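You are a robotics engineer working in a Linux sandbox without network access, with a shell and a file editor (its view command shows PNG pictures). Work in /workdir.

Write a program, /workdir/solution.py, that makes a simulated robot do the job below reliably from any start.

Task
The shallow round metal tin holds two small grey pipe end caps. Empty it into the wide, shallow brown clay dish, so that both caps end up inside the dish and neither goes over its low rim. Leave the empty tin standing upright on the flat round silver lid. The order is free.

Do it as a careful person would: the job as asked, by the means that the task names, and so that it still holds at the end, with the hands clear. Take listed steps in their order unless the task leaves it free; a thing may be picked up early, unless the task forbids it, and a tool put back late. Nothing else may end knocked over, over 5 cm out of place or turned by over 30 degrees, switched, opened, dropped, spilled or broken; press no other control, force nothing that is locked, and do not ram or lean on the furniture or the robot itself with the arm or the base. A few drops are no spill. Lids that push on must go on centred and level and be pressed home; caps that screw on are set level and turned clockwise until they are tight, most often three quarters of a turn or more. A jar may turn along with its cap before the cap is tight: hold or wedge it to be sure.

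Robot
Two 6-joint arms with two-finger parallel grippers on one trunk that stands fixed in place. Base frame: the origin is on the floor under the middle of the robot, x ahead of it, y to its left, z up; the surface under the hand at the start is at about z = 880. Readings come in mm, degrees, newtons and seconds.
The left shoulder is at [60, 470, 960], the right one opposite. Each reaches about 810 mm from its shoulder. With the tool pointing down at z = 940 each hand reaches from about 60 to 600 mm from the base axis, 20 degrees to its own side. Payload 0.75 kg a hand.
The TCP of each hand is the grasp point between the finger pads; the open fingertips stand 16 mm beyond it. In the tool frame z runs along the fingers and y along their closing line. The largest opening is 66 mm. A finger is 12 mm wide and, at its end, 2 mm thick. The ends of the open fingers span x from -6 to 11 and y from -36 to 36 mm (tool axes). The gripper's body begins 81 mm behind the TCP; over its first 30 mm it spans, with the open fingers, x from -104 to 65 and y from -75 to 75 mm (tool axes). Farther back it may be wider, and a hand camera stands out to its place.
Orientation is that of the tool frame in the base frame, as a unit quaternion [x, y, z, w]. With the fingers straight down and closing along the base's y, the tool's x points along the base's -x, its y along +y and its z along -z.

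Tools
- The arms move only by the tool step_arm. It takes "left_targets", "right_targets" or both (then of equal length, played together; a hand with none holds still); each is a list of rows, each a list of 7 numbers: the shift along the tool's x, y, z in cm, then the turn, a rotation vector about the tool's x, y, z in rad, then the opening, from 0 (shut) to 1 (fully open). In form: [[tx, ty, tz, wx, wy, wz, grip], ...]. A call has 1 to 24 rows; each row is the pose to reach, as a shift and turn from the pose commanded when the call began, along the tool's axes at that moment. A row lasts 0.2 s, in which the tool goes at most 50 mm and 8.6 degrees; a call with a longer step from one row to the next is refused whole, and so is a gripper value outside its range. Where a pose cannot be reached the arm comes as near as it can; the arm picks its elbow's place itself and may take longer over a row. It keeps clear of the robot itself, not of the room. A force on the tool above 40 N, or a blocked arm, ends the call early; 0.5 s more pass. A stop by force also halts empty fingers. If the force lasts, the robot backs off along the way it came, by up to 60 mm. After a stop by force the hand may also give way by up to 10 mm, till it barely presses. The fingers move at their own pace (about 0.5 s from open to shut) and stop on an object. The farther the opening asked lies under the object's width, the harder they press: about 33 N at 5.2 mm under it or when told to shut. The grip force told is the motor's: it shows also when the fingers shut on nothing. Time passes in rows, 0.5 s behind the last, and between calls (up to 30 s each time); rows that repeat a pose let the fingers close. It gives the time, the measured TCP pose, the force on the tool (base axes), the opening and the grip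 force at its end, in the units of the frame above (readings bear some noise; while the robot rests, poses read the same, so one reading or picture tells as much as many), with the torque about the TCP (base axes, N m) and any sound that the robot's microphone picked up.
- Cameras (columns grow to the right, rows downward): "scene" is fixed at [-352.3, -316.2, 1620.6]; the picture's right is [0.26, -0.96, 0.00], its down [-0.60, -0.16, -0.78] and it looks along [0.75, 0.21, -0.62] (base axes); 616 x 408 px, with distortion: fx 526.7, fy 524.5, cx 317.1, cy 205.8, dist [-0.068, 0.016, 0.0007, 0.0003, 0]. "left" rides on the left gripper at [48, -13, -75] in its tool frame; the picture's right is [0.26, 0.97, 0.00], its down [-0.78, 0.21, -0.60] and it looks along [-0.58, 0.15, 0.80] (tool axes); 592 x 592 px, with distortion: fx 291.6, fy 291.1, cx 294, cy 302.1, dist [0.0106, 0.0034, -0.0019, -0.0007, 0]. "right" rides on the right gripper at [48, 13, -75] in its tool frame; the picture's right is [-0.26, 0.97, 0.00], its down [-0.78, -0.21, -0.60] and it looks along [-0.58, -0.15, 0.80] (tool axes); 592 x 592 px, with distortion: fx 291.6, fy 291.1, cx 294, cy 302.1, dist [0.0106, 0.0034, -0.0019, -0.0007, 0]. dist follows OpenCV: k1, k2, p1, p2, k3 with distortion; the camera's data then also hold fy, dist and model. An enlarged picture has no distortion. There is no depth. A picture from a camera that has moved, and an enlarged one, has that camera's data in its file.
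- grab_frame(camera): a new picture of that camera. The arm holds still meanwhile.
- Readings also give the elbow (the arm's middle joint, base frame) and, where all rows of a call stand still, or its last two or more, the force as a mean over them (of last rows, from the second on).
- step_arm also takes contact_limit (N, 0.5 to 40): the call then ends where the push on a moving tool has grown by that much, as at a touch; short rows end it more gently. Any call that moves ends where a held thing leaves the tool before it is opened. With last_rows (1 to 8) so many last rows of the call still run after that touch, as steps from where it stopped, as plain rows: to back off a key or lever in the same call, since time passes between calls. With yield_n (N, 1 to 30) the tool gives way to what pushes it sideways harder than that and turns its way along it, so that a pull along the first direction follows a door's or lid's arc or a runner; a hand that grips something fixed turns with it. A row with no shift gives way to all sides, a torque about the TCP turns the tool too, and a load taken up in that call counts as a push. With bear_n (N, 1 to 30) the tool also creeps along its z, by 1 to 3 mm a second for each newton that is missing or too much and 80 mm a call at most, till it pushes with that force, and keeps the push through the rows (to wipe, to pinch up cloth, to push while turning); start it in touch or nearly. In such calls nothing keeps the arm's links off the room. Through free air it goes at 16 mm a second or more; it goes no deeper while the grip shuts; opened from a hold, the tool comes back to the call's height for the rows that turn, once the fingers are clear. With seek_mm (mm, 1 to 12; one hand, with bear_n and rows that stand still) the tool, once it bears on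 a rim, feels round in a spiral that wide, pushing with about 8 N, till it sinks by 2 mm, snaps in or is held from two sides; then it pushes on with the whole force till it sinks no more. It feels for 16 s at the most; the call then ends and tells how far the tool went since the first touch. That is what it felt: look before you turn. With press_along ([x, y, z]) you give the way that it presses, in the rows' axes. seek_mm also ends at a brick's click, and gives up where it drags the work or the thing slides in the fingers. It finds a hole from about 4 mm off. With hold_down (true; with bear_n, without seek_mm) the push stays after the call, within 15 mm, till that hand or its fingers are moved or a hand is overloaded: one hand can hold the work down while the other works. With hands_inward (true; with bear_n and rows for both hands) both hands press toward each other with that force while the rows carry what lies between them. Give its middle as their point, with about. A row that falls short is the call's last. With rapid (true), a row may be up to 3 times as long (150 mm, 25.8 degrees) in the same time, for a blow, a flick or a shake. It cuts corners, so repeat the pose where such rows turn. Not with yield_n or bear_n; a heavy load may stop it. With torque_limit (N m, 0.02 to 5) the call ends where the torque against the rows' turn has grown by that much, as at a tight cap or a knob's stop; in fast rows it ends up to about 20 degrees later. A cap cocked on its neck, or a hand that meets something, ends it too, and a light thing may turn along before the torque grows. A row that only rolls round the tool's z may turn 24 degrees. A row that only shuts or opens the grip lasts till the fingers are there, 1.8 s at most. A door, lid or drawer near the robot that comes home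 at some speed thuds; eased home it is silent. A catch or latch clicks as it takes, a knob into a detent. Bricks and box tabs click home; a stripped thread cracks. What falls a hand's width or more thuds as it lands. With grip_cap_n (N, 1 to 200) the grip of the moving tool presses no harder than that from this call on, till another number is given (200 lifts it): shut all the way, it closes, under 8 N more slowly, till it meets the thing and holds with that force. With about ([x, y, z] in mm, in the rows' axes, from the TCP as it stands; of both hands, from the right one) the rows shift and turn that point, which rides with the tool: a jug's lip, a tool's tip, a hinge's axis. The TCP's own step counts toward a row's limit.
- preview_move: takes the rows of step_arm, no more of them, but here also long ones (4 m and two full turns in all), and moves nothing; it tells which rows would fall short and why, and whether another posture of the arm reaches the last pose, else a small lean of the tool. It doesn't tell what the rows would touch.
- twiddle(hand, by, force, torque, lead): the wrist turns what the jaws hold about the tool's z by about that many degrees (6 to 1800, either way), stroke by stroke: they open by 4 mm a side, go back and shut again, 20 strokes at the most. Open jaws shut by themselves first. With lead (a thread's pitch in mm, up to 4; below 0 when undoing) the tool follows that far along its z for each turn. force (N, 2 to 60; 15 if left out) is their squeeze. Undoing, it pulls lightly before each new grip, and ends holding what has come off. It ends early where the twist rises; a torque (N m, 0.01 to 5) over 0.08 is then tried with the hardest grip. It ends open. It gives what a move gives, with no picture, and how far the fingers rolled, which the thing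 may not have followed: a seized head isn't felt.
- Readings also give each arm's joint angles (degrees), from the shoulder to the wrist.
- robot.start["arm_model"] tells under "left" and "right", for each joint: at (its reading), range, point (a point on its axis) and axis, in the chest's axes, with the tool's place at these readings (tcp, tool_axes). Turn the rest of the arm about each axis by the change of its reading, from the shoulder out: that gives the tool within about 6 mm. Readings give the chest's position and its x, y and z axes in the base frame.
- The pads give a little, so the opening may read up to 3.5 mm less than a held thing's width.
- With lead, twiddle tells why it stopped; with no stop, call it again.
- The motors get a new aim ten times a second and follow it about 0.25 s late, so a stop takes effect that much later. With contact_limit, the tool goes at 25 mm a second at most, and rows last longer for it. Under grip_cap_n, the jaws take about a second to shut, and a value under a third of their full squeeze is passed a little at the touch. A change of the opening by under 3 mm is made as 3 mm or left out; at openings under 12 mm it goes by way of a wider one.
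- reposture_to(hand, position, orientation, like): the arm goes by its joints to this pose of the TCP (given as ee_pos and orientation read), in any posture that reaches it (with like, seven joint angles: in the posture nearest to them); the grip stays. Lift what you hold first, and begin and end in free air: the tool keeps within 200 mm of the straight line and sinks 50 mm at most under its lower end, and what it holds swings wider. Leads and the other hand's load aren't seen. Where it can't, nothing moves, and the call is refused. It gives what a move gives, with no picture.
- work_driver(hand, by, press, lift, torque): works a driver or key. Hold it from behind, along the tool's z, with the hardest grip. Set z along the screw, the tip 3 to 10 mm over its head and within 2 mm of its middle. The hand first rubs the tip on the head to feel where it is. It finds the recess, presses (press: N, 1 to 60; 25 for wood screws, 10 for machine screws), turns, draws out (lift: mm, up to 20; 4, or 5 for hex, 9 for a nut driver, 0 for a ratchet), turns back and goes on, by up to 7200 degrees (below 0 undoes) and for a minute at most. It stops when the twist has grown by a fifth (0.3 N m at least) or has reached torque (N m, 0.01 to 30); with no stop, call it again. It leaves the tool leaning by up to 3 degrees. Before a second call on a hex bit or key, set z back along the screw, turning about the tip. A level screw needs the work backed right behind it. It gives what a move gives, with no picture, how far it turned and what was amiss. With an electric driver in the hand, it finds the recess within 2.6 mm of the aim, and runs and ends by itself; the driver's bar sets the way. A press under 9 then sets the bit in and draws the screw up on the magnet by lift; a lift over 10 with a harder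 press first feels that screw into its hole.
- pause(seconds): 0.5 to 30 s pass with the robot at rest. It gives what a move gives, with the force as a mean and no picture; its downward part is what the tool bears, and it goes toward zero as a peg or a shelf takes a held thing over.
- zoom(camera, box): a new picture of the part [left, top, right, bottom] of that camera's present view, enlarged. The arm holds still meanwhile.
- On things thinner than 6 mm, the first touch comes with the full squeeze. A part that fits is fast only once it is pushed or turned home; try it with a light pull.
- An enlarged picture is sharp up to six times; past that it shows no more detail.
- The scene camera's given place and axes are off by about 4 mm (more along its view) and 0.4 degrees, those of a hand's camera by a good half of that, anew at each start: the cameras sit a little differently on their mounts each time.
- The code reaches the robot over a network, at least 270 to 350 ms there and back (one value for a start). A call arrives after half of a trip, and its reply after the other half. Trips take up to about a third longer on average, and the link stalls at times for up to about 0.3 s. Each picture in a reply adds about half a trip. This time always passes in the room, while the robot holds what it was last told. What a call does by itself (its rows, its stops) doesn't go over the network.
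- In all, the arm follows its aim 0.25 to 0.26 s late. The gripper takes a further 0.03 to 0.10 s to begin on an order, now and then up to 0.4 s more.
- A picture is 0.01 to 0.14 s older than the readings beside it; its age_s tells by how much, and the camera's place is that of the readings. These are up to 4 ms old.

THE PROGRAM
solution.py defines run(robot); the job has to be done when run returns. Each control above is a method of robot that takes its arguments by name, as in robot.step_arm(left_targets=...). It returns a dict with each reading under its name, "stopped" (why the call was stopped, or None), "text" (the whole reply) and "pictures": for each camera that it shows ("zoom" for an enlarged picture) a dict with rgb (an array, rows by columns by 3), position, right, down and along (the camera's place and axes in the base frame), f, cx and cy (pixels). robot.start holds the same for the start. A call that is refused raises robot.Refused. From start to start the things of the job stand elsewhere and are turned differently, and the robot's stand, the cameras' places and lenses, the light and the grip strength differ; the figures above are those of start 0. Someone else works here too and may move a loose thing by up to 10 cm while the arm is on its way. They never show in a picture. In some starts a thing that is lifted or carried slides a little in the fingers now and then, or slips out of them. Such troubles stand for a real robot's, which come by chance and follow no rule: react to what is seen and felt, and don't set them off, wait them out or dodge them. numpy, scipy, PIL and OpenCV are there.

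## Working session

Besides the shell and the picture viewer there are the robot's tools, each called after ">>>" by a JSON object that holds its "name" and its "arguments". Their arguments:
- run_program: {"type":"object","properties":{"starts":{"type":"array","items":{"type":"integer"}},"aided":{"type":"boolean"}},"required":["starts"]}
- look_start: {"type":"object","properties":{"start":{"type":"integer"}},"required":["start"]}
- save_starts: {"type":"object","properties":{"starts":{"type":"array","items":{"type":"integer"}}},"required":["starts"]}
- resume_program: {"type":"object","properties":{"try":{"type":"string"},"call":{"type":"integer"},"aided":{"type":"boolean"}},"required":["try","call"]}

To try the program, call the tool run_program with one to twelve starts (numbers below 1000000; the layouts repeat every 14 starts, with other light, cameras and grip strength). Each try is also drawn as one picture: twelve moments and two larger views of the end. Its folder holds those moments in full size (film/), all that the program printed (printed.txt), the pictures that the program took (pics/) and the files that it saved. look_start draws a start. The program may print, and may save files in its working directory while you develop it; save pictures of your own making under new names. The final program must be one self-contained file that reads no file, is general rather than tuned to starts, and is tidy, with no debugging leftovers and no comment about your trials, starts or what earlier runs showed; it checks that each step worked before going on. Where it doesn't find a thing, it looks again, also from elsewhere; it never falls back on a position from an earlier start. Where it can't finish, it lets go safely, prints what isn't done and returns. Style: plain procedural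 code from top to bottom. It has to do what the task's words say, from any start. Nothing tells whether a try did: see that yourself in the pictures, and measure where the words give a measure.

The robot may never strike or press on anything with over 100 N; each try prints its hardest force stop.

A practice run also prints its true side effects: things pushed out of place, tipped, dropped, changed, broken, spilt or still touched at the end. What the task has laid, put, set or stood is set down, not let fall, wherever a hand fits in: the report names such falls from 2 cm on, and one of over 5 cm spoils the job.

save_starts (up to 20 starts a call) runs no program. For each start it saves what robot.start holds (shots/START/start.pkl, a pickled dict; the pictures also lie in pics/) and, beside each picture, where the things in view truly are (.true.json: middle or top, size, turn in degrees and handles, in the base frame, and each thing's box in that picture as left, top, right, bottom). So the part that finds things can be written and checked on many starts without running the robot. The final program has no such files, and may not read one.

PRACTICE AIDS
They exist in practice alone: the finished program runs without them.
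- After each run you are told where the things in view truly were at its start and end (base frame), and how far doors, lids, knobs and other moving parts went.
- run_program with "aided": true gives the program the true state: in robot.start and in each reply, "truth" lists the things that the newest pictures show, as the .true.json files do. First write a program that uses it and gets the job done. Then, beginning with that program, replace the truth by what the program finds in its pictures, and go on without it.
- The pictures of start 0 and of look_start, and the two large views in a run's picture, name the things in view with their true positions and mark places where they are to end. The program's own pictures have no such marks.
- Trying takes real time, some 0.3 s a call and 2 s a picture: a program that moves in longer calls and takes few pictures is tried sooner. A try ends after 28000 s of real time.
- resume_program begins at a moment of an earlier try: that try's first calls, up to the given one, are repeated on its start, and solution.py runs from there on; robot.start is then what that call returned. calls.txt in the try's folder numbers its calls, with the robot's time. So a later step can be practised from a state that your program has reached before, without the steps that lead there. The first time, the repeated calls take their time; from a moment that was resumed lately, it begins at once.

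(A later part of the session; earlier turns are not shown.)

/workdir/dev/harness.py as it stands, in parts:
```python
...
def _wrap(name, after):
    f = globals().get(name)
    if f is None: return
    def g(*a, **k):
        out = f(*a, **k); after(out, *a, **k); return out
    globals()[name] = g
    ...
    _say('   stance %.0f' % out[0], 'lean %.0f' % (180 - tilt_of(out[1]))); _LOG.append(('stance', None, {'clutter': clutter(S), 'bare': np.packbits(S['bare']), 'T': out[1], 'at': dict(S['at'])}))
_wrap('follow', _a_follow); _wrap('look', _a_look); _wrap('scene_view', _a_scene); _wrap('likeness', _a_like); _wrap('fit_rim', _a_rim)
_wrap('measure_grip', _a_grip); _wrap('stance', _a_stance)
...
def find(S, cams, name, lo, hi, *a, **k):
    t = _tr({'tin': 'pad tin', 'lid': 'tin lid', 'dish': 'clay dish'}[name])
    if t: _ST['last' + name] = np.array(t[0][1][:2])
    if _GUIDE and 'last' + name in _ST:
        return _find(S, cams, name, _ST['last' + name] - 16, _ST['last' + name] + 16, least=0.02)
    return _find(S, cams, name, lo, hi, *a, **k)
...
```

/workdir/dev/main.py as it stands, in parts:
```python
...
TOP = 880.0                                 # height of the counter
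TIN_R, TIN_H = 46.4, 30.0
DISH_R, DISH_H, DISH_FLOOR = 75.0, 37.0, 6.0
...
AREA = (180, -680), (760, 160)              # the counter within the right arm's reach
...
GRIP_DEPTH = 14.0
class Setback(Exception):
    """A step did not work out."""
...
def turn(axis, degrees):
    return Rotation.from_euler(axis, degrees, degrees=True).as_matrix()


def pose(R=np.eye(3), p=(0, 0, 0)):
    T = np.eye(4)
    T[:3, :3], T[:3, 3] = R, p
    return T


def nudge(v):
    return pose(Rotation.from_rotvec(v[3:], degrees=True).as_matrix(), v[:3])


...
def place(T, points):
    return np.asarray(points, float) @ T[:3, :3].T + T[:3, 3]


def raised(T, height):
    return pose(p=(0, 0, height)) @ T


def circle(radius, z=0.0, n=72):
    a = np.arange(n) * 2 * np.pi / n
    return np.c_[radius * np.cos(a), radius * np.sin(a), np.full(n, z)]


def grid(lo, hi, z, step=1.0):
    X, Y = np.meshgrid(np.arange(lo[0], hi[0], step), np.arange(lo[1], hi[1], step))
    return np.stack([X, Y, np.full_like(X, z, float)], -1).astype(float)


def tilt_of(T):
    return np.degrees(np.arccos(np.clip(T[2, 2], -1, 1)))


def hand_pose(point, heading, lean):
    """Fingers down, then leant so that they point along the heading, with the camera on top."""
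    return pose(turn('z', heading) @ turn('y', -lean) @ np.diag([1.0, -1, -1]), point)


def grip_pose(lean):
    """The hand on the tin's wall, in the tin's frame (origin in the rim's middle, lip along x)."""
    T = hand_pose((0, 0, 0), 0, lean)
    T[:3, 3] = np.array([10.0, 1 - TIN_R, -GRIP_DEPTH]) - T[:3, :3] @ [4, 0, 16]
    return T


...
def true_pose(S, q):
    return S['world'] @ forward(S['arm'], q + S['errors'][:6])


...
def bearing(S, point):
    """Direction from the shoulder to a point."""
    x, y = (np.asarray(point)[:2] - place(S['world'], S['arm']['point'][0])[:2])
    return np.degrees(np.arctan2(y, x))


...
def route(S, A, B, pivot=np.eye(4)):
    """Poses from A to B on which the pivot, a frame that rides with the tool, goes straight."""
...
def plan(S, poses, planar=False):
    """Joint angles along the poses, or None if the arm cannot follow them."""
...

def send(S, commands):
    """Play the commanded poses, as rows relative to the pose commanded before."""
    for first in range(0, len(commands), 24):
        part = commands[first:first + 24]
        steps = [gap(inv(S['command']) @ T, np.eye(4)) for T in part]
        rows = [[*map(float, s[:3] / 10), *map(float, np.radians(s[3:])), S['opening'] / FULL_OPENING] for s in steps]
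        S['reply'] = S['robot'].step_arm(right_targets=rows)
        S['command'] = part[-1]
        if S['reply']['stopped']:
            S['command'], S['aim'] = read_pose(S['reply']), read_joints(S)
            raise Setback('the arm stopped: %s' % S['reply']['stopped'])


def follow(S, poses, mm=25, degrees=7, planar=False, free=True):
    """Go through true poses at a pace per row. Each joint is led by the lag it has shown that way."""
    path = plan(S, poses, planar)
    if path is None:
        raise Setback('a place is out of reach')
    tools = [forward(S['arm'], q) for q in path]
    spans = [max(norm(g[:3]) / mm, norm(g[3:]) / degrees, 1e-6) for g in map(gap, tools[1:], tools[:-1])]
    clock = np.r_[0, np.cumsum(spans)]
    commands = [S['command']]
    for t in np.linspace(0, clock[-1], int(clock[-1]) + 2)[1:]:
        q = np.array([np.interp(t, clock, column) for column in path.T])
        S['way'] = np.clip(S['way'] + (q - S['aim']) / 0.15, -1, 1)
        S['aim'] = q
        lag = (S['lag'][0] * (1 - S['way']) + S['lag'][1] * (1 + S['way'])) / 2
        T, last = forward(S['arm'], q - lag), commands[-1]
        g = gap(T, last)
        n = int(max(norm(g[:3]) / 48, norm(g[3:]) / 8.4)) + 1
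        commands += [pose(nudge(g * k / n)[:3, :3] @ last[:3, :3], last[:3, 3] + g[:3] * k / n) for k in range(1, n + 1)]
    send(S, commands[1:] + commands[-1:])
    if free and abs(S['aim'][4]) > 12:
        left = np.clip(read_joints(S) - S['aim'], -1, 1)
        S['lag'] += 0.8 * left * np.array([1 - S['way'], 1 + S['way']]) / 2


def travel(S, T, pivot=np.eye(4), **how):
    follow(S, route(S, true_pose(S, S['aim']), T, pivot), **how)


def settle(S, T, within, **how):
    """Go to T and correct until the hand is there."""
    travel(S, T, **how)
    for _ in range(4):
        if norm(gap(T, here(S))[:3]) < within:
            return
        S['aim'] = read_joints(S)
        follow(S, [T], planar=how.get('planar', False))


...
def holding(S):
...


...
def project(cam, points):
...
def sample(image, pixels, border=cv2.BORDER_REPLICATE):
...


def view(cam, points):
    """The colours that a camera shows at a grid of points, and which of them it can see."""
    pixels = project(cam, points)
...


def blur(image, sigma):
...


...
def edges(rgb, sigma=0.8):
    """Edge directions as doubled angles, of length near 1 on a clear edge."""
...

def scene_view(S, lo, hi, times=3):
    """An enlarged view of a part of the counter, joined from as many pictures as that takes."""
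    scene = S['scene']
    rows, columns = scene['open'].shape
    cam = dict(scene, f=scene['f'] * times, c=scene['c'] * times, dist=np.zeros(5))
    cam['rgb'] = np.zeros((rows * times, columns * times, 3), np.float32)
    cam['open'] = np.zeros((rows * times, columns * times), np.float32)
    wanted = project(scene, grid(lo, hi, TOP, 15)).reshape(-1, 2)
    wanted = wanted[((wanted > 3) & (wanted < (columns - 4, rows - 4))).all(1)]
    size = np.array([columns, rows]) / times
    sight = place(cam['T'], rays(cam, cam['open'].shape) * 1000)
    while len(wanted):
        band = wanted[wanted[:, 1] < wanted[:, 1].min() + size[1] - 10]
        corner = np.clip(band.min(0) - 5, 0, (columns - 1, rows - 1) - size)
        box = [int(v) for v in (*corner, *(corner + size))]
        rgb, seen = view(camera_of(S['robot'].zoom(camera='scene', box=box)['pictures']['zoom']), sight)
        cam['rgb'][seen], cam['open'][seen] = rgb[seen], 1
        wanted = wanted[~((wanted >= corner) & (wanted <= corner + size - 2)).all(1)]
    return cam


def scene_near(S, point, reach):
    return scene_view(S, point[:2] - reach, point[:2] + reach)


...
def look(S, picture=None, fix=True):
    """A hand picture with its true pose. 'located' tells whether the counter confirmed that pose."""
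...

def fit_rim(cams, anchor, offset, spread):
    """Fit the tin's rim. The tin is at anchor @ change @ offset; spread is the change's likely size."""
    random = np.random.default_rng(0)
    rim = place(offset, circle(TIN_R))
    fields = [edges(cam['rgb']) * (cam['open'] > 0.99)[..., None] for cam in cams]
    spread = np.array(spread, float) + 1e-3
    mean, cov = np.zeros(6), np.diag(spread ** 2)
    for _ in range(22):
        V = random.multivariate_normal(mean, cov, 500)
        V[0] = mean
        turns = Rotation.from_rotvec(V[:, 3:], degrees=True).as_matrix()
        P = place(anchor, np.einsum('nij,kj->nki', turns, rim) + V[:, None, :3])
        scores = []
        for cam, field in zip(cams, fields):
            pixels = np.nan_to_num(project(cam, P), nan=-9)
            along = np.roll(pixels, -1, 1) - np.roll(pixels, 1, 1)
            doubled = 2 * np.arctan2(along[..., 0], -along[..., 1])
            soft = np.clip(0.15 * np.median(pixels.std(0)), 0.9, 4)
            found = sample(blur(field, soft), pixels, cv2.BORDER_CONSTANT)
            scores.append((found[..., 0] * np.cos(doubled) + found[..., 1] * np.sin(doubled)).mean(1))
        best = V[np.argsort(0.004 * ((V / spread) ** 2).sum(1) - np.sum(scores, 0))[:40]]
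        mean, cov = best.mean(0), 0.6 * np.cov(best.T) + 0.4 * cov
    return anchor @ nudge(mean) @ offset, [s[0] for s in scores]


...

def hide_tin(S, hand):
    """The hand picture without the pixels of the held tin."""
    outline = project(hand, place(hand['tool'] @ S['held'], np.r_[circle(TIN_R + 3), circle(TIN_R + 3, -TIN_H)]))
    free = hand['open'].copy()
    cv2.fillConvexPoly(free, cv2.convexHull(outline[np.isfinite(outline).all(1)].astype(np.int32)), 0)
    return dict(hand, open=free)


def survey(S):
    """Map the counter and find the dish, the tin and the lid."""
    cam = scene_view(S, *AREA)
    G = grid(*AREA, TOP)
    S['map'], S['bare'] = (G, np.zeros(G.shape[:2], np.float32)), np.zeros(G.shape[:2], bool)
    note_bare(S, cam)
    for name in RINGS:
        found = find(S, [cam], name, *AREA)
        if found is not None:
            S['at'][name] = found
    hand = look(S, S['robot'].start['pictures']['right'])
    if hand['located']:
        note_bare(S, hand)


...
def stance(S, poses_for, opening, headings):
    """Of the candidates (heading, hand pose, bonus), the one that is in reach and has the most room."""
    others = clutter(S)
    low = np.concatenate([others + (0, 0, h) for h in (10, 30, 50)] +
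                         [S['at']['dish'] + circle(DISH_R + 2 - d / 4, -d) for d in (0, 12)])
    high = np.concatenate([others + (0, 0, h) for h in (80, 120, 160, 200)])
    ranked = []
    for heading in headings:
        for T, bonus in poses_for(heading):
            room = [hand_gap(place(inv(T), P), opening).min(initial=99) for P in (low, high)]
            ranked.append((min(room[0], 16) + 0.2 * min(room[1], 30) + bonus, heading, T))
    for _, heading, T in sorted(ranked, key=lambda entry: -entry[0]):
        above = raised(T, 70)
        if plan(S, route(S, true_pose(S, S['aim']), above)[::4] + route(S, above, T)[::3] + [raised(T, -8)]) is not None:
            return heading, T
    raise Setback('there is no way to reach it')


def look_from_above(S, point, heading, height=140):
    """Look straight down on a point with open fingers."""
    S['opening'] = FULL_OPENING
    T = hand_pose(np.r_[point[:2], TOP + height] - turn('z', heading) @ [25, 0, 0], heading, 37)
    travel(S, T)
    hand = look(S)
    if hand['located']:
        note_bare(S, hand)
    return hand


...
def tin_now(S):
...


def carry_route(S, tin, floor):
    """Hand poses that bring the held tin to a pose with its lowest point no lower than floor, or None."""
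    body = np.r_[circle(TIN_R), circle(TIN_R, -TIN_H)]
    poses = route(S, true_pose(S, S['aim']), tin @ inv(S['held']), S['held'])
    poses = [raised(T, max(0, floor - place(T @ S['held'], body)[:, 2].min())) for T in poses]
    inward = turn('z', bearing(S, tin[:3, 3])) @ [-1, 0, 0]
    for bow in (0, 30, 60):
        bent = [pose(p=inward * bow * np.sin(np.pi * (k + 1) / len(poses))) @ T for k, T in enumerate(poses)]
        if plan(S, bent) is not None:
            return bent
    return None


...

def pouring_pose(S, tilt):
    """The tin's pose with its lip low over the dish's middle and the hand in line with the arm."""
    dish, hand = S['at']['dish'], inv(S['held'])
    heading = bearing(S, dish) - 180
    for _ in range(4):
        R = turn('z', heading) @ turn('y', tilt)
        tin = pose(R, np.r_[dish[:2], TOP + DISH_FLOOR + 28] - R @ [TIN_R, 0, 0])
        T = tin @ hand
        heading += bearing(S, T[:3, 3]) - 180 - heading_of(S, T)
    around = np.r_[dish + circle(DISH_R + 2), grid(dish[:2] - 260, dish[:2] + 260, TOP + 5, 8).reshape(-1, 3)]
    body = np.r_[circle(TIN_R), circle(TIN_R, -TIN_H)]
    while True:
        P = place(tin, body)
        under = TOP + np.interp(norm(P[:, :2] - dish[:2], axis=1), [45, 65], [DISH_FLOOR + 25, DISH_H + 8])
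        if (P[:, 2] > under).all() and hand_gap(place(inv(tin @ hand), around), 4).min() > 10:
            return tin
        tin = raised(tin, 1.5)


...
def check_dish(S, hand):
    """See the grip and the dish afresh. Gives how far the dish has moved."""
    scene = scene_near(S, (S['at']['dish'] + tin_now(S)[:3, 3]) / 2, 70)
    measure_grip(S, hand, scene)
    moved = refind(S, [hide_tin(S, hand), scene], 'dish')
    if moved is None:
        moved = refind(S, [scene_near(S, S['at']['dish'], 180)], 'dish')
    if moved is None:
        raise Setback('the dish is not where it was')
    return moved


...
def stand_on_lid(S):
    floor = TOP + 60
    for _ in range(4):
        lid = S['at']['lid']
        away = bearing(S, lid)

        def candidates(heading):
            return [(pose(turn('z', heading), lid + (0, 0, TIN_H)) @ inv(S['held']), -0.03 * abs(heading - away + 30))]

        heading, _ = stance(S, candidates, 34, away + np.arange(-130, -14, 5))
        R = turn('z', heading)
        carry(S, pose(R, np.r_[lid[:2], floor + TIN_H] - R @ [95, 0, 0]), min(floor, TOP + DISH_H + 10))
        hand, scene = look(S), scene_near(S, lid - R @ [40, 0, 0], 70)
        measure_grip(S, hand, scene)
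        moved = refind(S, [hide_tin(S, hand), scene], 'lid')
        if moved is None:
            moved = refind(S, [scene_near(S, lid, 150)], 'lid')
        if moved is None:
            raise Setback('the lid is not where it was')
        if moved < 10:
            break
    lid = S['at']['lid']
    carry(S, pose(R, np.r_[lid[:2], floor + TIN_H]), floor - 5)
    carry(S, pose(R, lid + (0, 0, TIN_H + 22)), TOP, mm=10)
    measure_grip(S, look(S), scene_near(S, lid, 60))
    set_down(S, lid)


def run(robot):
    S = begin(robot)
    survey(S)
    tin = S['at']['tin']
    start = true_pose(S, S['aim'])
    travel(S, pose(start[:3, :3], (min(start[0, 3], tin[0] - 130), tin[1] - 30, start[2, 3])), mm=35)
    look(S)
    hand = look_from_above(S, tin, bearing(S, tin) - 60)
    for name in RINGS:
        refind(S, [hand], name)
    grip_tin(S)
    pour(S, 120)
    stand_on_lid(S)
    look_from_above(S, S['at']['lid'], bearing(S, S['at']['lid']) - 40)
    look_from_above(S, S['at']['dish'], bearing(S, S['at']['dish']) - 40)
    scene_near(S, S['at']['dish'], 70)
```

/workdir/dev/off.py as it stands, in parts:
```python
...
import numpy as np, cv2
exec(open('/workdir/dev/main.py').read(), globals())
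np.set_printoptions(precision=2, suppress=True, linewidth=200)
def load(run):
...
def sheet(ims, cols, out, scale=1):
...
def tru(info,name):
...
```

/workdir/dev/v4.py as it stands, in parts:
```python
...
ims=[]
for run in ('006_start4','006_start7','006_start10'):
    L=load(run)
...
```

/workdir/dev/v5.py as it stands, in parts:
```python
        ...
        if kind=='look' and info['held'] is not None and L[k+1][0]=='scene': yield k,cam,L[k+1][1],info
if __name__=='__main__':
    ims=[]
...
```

View /tmp/a.png

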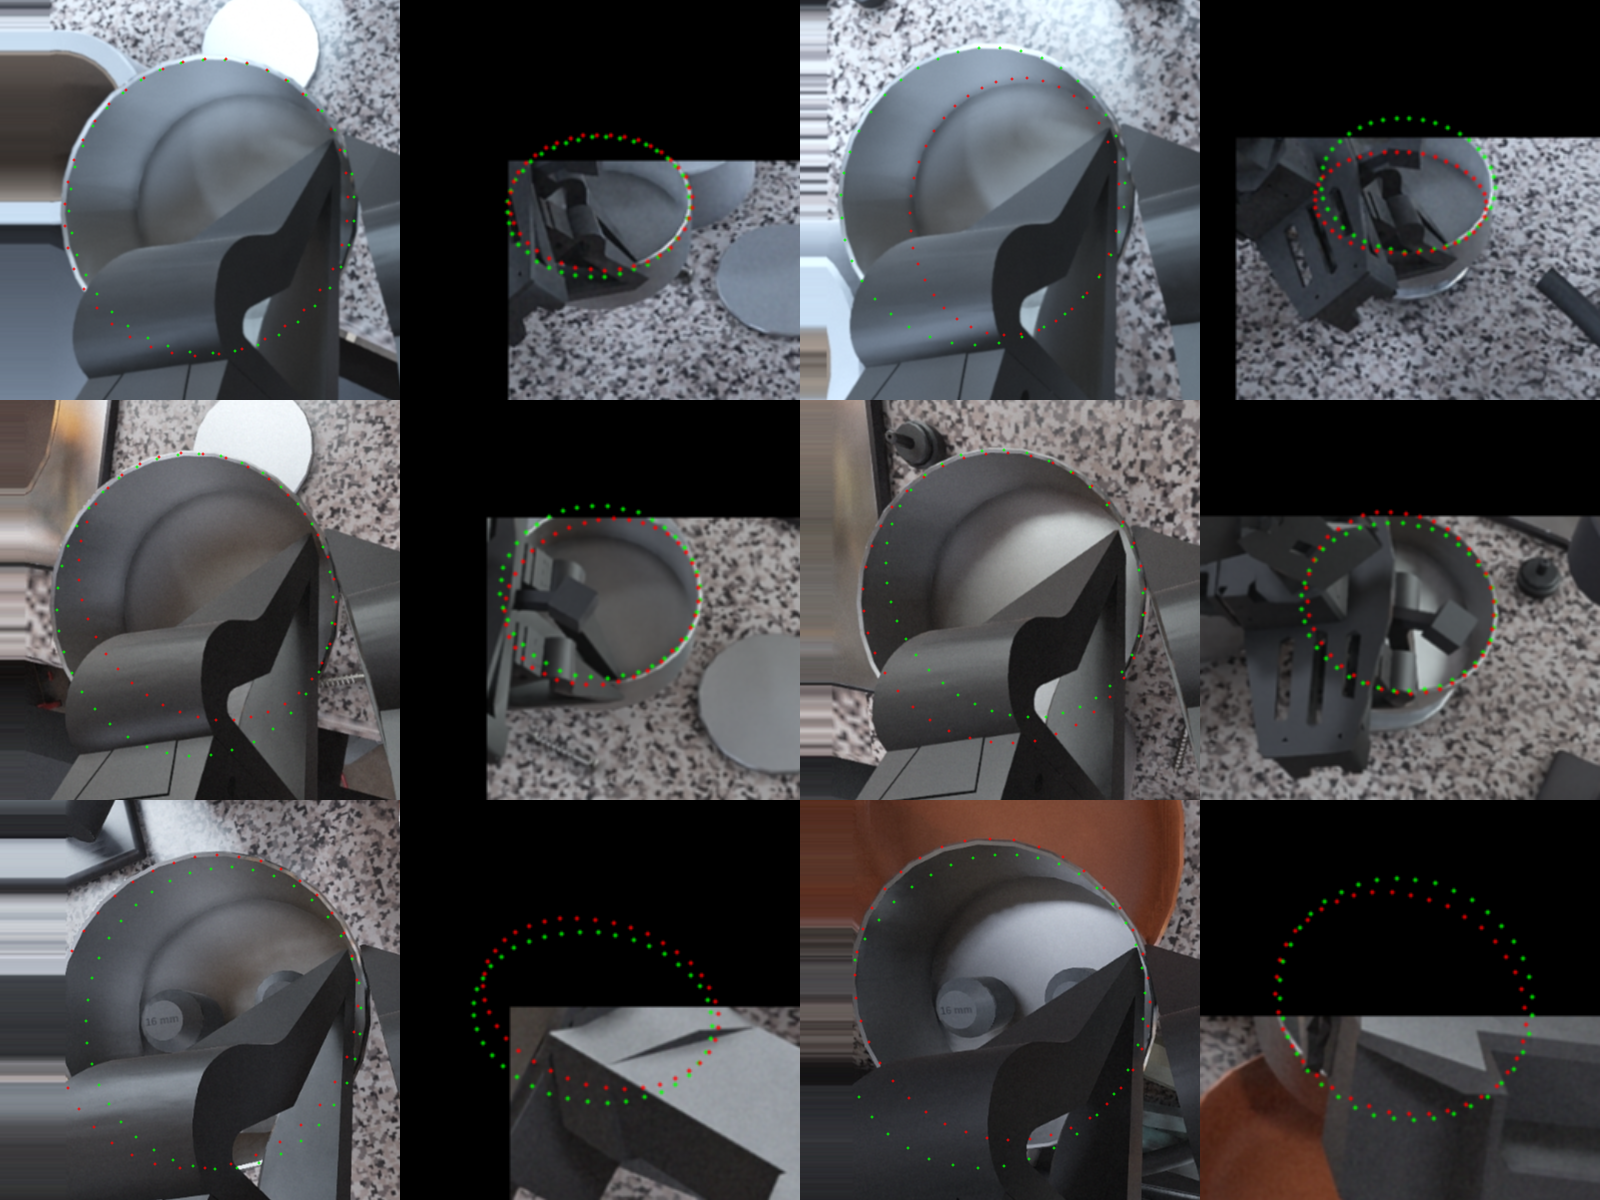

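```bash
cd /workdir/dev && cat > f1.py <<'EOF'
from off import *
import time
def allcases(runs):
    out=[]
    for run in runs:
        L=load(run)
        offs=[]
        for kind,cam,info in L:
            if kind=='look' and info['held'] is None and len(offs)<4 and 'tin' in info['at'] and tru(info,'pad tin'): offs.append(info['at']['tin']-tru(info,'pad tin')[0]-[0,0,15])
        for k,(kind,cam,info) in enumerate(L):
            if kind=='look' and info['held'] is not None and cam['located']:
                t=[x for x in info['truth'] if x['name']=='pad tin'][0]
                if t['tilt']<60: out.append((run[4:]+'#%d'%k,cam,info['held'],np.array(t['centre'])+offs[-1],t['tilt']))
    return out
def fit(cam,anchor,offset,spread,R=TIN_R,FR=45.,FZ=-26.,w=0.5,prior=0.002):
    random=np.random.default_rng(0)
    n=72
    shape=place(offset,np.r_[circle(R),circle(FR,FZ)])
    field=edges(cam['rgb'])*(cv2.erode(cam['open'],np.ones((5,5)))>0.99)[...,None]
    spread=np.array(spread,float)+1e-3
    mean,cov=np.zeros(6),np.diag(spread**2)
    for count,soft in [(4000,4),(2000,3),(1000,2.5)]+[(400,2)]*4+[(300,1.2)]*10:
        V=random.multivariate_normal(mean,cov,count); V[0]=mean
        turns=Rotation.from_rotvec(V[:,3:],degrees=True).as_matrix()
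        P=place(anchor,shape@turns.transpose(0,2,1)+V[:,None,:3])
        px=np.nan_to_num(project(cam,P),nan=-9).reshape(-1,n,2)
        along=np.roll(px,-1,1)-np.roll(px,1,1)
        d=2*np.arctan2(along[...,0],-along[...,1])
        f=sample(blur(field,soft),px,cv2.BORDER_CONSTANT)
        sc=(f[...,0]*np.cos(d)+f[...,1]*np.sin(d)).mean(1).reshape(-1,2)
        best=V[np.argsort(prior*((V/spread)**2).sum(1)-sc@[1,w])[:25]]
        mean,cov=best.mean(0),0.7*np.cov(best.T)+0.3*cov
    return anchor@nudge(mean)@offset,sc[0]
RUNS=['006_start4','006_start1','006_start7','006_start10']+['007_start%d'%s for s in (14,17,19,20,22)]
if __name__=='__main__':
    C=allcases(RUNS); pinch=pose(p=(0,-TIN_R,-GRIP_DEPTH/2))
    for kw in (dict(w=0),dict(w=.6),dict(w=.6,FR=43.5),dict(w=0,R=47),dict(w=0,R=45.8)):
        E=[];t=time.time()
        for name,cam,held,c,tilt in C:
            T,sc=fit(cam,cam['tool']@inv(grip_pose(40))@pinch,inv(pinch),[0,1.5,3,6,8,6],**kw)
            e=cam['T'][:3,:3].T@(place(T,[0,0,-15])-c)
            E.append([*e,tilt_of(T)-tilt,tilt,*sc])
        E=np.array(E); big=E[:,4]>15
        print(kw,len(E),'mean',E[:,:4].mean(0),'sd',E[:,:4].std(0),'max',np.abs(E[:,:4]).max(0),'tilted',E[big,3],'sc',E[:,5:].mean(0),E[:,5:].min(0),'%.2fs'%((time.time()-t)/len(E)))
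EOF
python3 f1.py
```

```text
{'w': 0} 25 mean [-3.15 -2.18  3.15  2.65] sd [1.13 1.25 2.47 3.54] max [5.01 4.21 8.1  9.67] tilted [2.74 5.63 7.1  8.8  9.67 8.8 ] sc [0.43 0.21] [0.37 0.14] 0.31s
{'w': 0.6} 25 mean [-2.31 -1.57  2.32  2.09] sd [1.55 1.45 2.7  3.01] max [5.34 5.07 6.72 6.84] tilted [2.29 6.84 4.21 5.88 4.81 5.13] sc [0.42 0.25] [0.36 0.17] 0.32s
{'w': 0.6, 'FR': 43.5} 25 mean [-2.93 -2.06  2.79  2.43] sd [1.67 1.46 2.85 3.21] max [5.72 4.59 7.83 8.05] tilted [-1.26  6.82  0.65  8.05  0.75  4.69] sc [0.42 0.24] [0.37 0.16] 0.31s
{'w': 0, 'R': 47} 25 mean [-2.94 -1.3   3.03  1.91] sd [1.05 1.1  2.34 3.1 ] max [5.05 3.33 9.07 7.83] tilted [3.02 4.96 4.66 6.84 7.83 7.13] sc [0.43 0.2 ] [0.36 0.15] 0.31s
{'w': 0, 'R': 45.8} 25 mean [-3.23 -2.94  3.13  3.4 ] sd [1.14 1.36 2.32 3.92] max [5.19 5.18 8.95 9.91] tilted [5.37 7.35 7.15 9.8  9.91 8.93] sc [0.43 0.21] [0.37 0.13] 0.31s
```

```bash
cd /workdir/dev && cat > f2.py <<'EOF'
from f1 import *
# radial profile of a standing tin seen from the low hover, and of the held tin
ims=[]
for run in RUNS[:8]:
    L=load(run); kind,cam,info=L[6]
    c=find({'at':{},'held':None},[cam],'tin',info['at']['tin'][:2]-10,info['at']['tin'][:2]+10)
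    a=np.radians(np.arange(0,360,1.)); r=np.arange(36,54,.2)
    for z in (910,884):
        P=np.stack([c[0]+r[:,None]*np.cos(a),c[1]+r[:,None]*np.sin(a),z+0*r[:,None]*a],-1)
        rgb,seen=view(cam,P); im=rgb*seen[...,None]*1.3
        im[int((45-36)/.2),::6]=(255,0,0); im[int((47-36)/.2),::6]=(0,255,0)
        ims.append(im)
sheet(ims,2,'/tmp/a.png',2)
EOF
python3 f2.py
```

```text
(no output)
```

View /tmp/a.png

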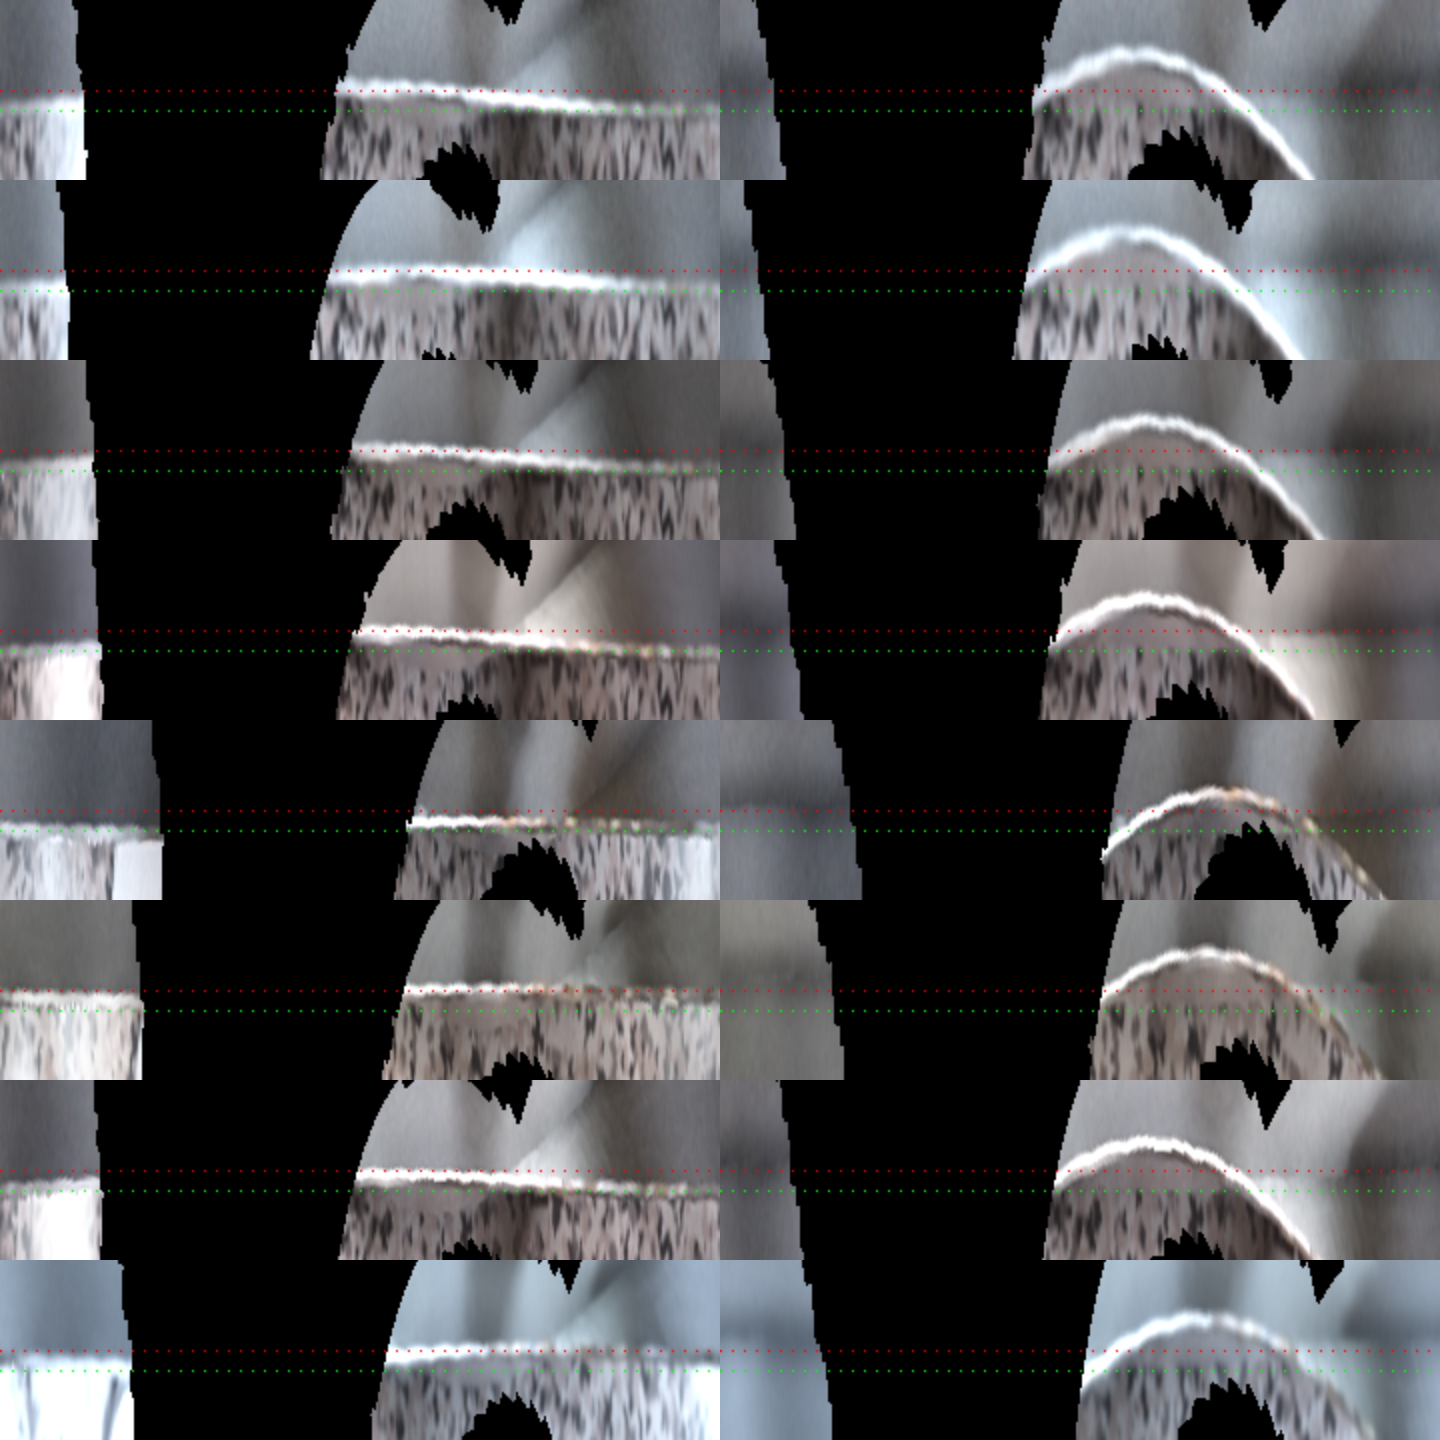

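```bash
cd /workdir && python3 - <<'EOF'
s=open('dev/main.py').read()
def rep(a,b,new):
    global s
    i=s.index(a); j=s.index(b,i); s=s[:i]+new+s[j:]
s=s.replace("TIN_R, TIN_H = 46.4, 30.0","TIN_R, TIN_H, TIN_FLOOR = 46.0, 30.0, 4.0")
rep('def fit_rim(','def hide_tin(','''def fit_tin(cams, anchor, offset, spread):
    """Fit the tin's rim and floor. The tin is at anchor @ change @ offset; spread is the change's likely size."""
    random = np.random.default_rng(0)
    rings = place(offset, [circle(TIN_R), circle(TIN_R - 1, TIN_FLOOR - TIN_H)]).reshape(-1, 3)
    fields = [edges(cam['rgb']) * (cv2.erode(cam['open'], np.ones((9, 9))) > 0.99)[..., None] for cam in cams]
    mean, cov = np.zeros(6), np.diag(np.square(spread))
    for count, soft in [(4000, 4), (2000, 3), (1000, 2.5)] + [(400, 2)] * 4 + [(300, 1.5)] * 8:
        V = np.vstack([mean, random.multivariate_normal(mean, cov, count)])
        P = place(anchor, rings @ Rotation.from_rotvec(-V[:, 3:], degrees=True).as_matrix() + V[:, None, :3])
        scores = []
        for cam, field in zip(cams, fields):
            pixels = np.nan_to_num(project(cam, P), nan=-9).reshape(2 * len(V), -1, 2)
            along = np.roll(pixels, -1, 1) - np.roll(pixels, 1, 1)
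            doubled = 2 * np.arctan2(along[..., 0], -along[..., 1])
            found = sample(blur(field, soft), pixels, cv2.BORDER_CONSTANT)
            scores.append((found[..., 0] * np.cos(doubled) + found[..., 1] * np.sin(doubled)).mean(1).reshape(-1, 2))
        total = 2 * scores[0] @ [1, 0.4] + sum(score[:, 0] for score in scores[1:])
        best = V[np.argsort(0.004 * ((V / spread) ** 2).sum(1) - total)[:25]]
        mean, cov = best.mean(0), 0.7 * np.cov(best.T) + 0.3 * cov
    return anchor @ nudge(mean) @ offset, [score[0, 0] for score in scores]


def measure_grip(S, hand, scene):
    """Update how the tin sits in the fingers."""
    if not holding(S):
        raise Setback('the tin is not in the fingers')
    pinch = pose(p=(0, -TIN_R, -GRIP_DEPTH / 2))
    tin, scores = fit_tin([hand, scene], hand['tool'] @ S['held'] @ pinch, inv(pinch), [1, 1.5, 3, 5, 7, 5])
    if scores[0] < 0.2:
        return False
    held = inv(hand['tool']) @ tin
    side = held[:3, :3].T @ [0, -1, 0]
    S['held'] = held @ pose(turn('z', np.degrees(np.arctan2(-side[0], side[1]))))
    return True


''')
open('dev/main.py','w').write(s)
EOF
cd dev && cat > f3.py <<'EOF'
from off import *
import time
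from f1 import RUNS
def cases(runs):
    for run in runs:
        L=load(run); offs=[]
        for kind,cam,info in L:
            if kind=='look' and info['held'] is None and len(offs)<2 and 'tin' in info['at'] and tru(info,'pad tin'): offs.append(info['at']['tin']-tru(info,'pad tin')[0]-[0,0,15])
        for k,(kind,cam,info) in enumerate(L[:-1]):
            if kind=='look' and info['held'] is not None and L[k+1][0]=='scene':
                t=[x for x in info['truth'] if x['name']=='pad tin'][0]
                yield (run[4:]+'#%d'%k,cam,L[k+1][1],info['held'],np.array(t['centre'])+offs[-1],t['tilt'])
if __name__=='__main__':
    pinch=pose(p=(0,-TIN_R,-GRIP_DEPTH/2)); E=[]
    for name,cam,scene,held,c,tilt in cases(sys.argv[1:] or RUNS):
        t=time.time()
        T,sc=fit_tin([cam,scene],cam['tool']@inv(grip_pose(40))@pinch,inv(pinch),[1,1.5,3,5,7,5])
        E.append([*(place(T,[0,0,-15])-c),tilt_of(T)-tilt])
        if abs(E[-1][3])>3 or norm(E[-1][:3])>5: print(name,cam['located'],np.round(E[-1],1),tilt,np.round(sc,2),'%.1fs'%(time.time()-t))
    E=np.array(E); print(len(E),E.mean(0),E.std(0))
EOF
python3 f3.py
```

```text
start17#7 True [-0.7  1.6  0.9  3.3] 1 [0.35 0.25] 1.2s
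start19#7 True [ 3.9 -0.5 -7.3  1.2] 0 [0.44 0.08] 0.9s
start20#7 True [ 2.7  3.9 -2.2 -2.1] 3 [0.34 0.19] 0.9s
start20#13 True [ 0.1  5.2 -3.8  1.8] 1 [0.4  0.32] 0.9s
29 [ 0.33  1.08 -0.92  0.52] [1.09 1.94 1.92 1.26]
```

```bash
cd /workdir && python3 - <<'EOF'
s=open('dev/main.py').read()
def rep(a,b,new):
    global s
    i=s.index(a); j=s.index(b,i); s=s[:i]+new+s[j:]
rep('def scene_view(','    scene = S','''def scene_view(S, points, times=3):
    """An enlarged view that shows these points, joined from as many pictures as that takes."""
''')
s=s.replace("wanted = project(scene, grid(lo, hi, TOP, 15)).reshape(-1, 2)","wanted = project(scene, points).reshape(-1, 2)")
s=s.replace("corner = np.clip(band.min(0) - 5, 0, (columns - 1, rows - 1) - size)",
"""spare = np.maximum(size - np.ptp(band, axis=0), 10)
        corner = np.clip(band.min(0) - spare / 2, 0, (columns - 1, rows - 1) - size)""")
rep('def scene_near(','# -----','''def scene_near(S, reach, *points):
    return scene_view(S, np.array([point + circle(radius) for point in points for radius in (reach / 2, reach)]))


''')
s=s.replace("cam = scene_view(S, *AREA)","cam = scene_view(S, grid(*AREA, TOP, 15))")
s=s.replace("scene = scene_near(S, (S['at']['dish'] + tin_now(S)[:3, 3]) / 2, 70)","scene = scene_near(S, 55, S['at']['dish'], tin_now(S)[:3, 3])")
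s=s.replace("scene_near(S, S['at']['dish'], 180)","scene_near(S, 180, S['at']['dish'])")
s=s.replace("scene_near(S, lid - R @ [40, 0, 0], 70)","scene_near(S, 50, lid, tin_now(S)[:3, 3])")
s=s.replace("scene_near(S, lid, 150)","scene_near(S, 150, lid)")
s=s.replace("scene_near(S, lid, 60)","scene_near(S, 55, tin_now(S)[:3, 3])")
s=s.replace("scene_near(S, S['at']['dish'], 70)","scene_near(S, 80, S['at']['dish'])")
rep('def send(','    """Play','''def within_reach(S, poses):
    """The poses, bent toward the shoulder as far as it takes for the arm to follow them, or None."""
    inward = turn('z', bearing(S, poses[-1][:3, 3])) @ [-1, 0, 0]
    for bow in (0, 30, 60, 100):
        bent = [pose(p=inward * bow * np.sin(np.pi * (k + 1) / len(poses))) @ T for k, T in enumerate(poses)]
        if plan(S, bent) is not None:
            return bent
    return None


def send(S, commands):
''')
s=s.replace("    path = plan(S, poses, planar)\n    if path is None:","    path = poses and plan(S, poses, planar)\n    if path is None:")
rep('def travel(','def settle(','''def way_to(S, T):
    return within_reach(S, route(S, true_pose(S, S['aim']), T))


def travel(S, T, **how):
    follow(S, way_to(S, T), **how)


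''')
s=s.replace("follow(S, [T], planar=how.get('planar', False))","follow(S, [T])")
rep('def carry_route(','def pouring_pose(','''def carry_route(S, tin, floor):
    """Hand poses that bring the held tin to a pose with its lowest point no lower than floor, or None."""
    body = np.r_[circle(TIN_R), circle(TIN_R, -TIN_H)]
    poses = route(S, true_pose(S, S['aim']), tin @ inv(S['held']), S['held'])
    return within_reach(S, [raised(T, max(0, floor - place(T @ S['held'], body)[:, 2].min())) for T in poses])


def carry(S, tin, floor, **how):
    follow(S, carry_route(S, tin, floor), **how)


''')
s=s.replace("""        if plan(S, route(S, true_pose(S, S['aim']), above)[::4] + route(S, above, T)[::3] + [raised(T, -8)]) is not None:""",
"""        way = way_to(S, above)
        if way and plan(S, way + route(S, above, raised(T, -8))) is not None:""")
rep("    T = hand_pose(np.r_[point[:2], TOP + height]","    hand = look(S)","""    for back in (25, 60, 100, 140):
        way = way_to(S, hand_pose(np.r_[point[:2], TOP + height] - turn('z', heading) @ [back, 0, 0], heading, 37))
        if way:
            break
    follow(S, way)
""")
open('dev/main.py','w').write(s)
h=open('dev/harness.py').read()
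h=h.replace("_wrap('fit_rim', _a_rim)","_wrap('fit_tin', _a_rim)")
open('dev/harness.py','w').write(h)
EOF
cat dev/main.py dev/harness.py > solution.py; python3 -c "
exec(open('solution.py').read())"
```

```text
(no output)
```

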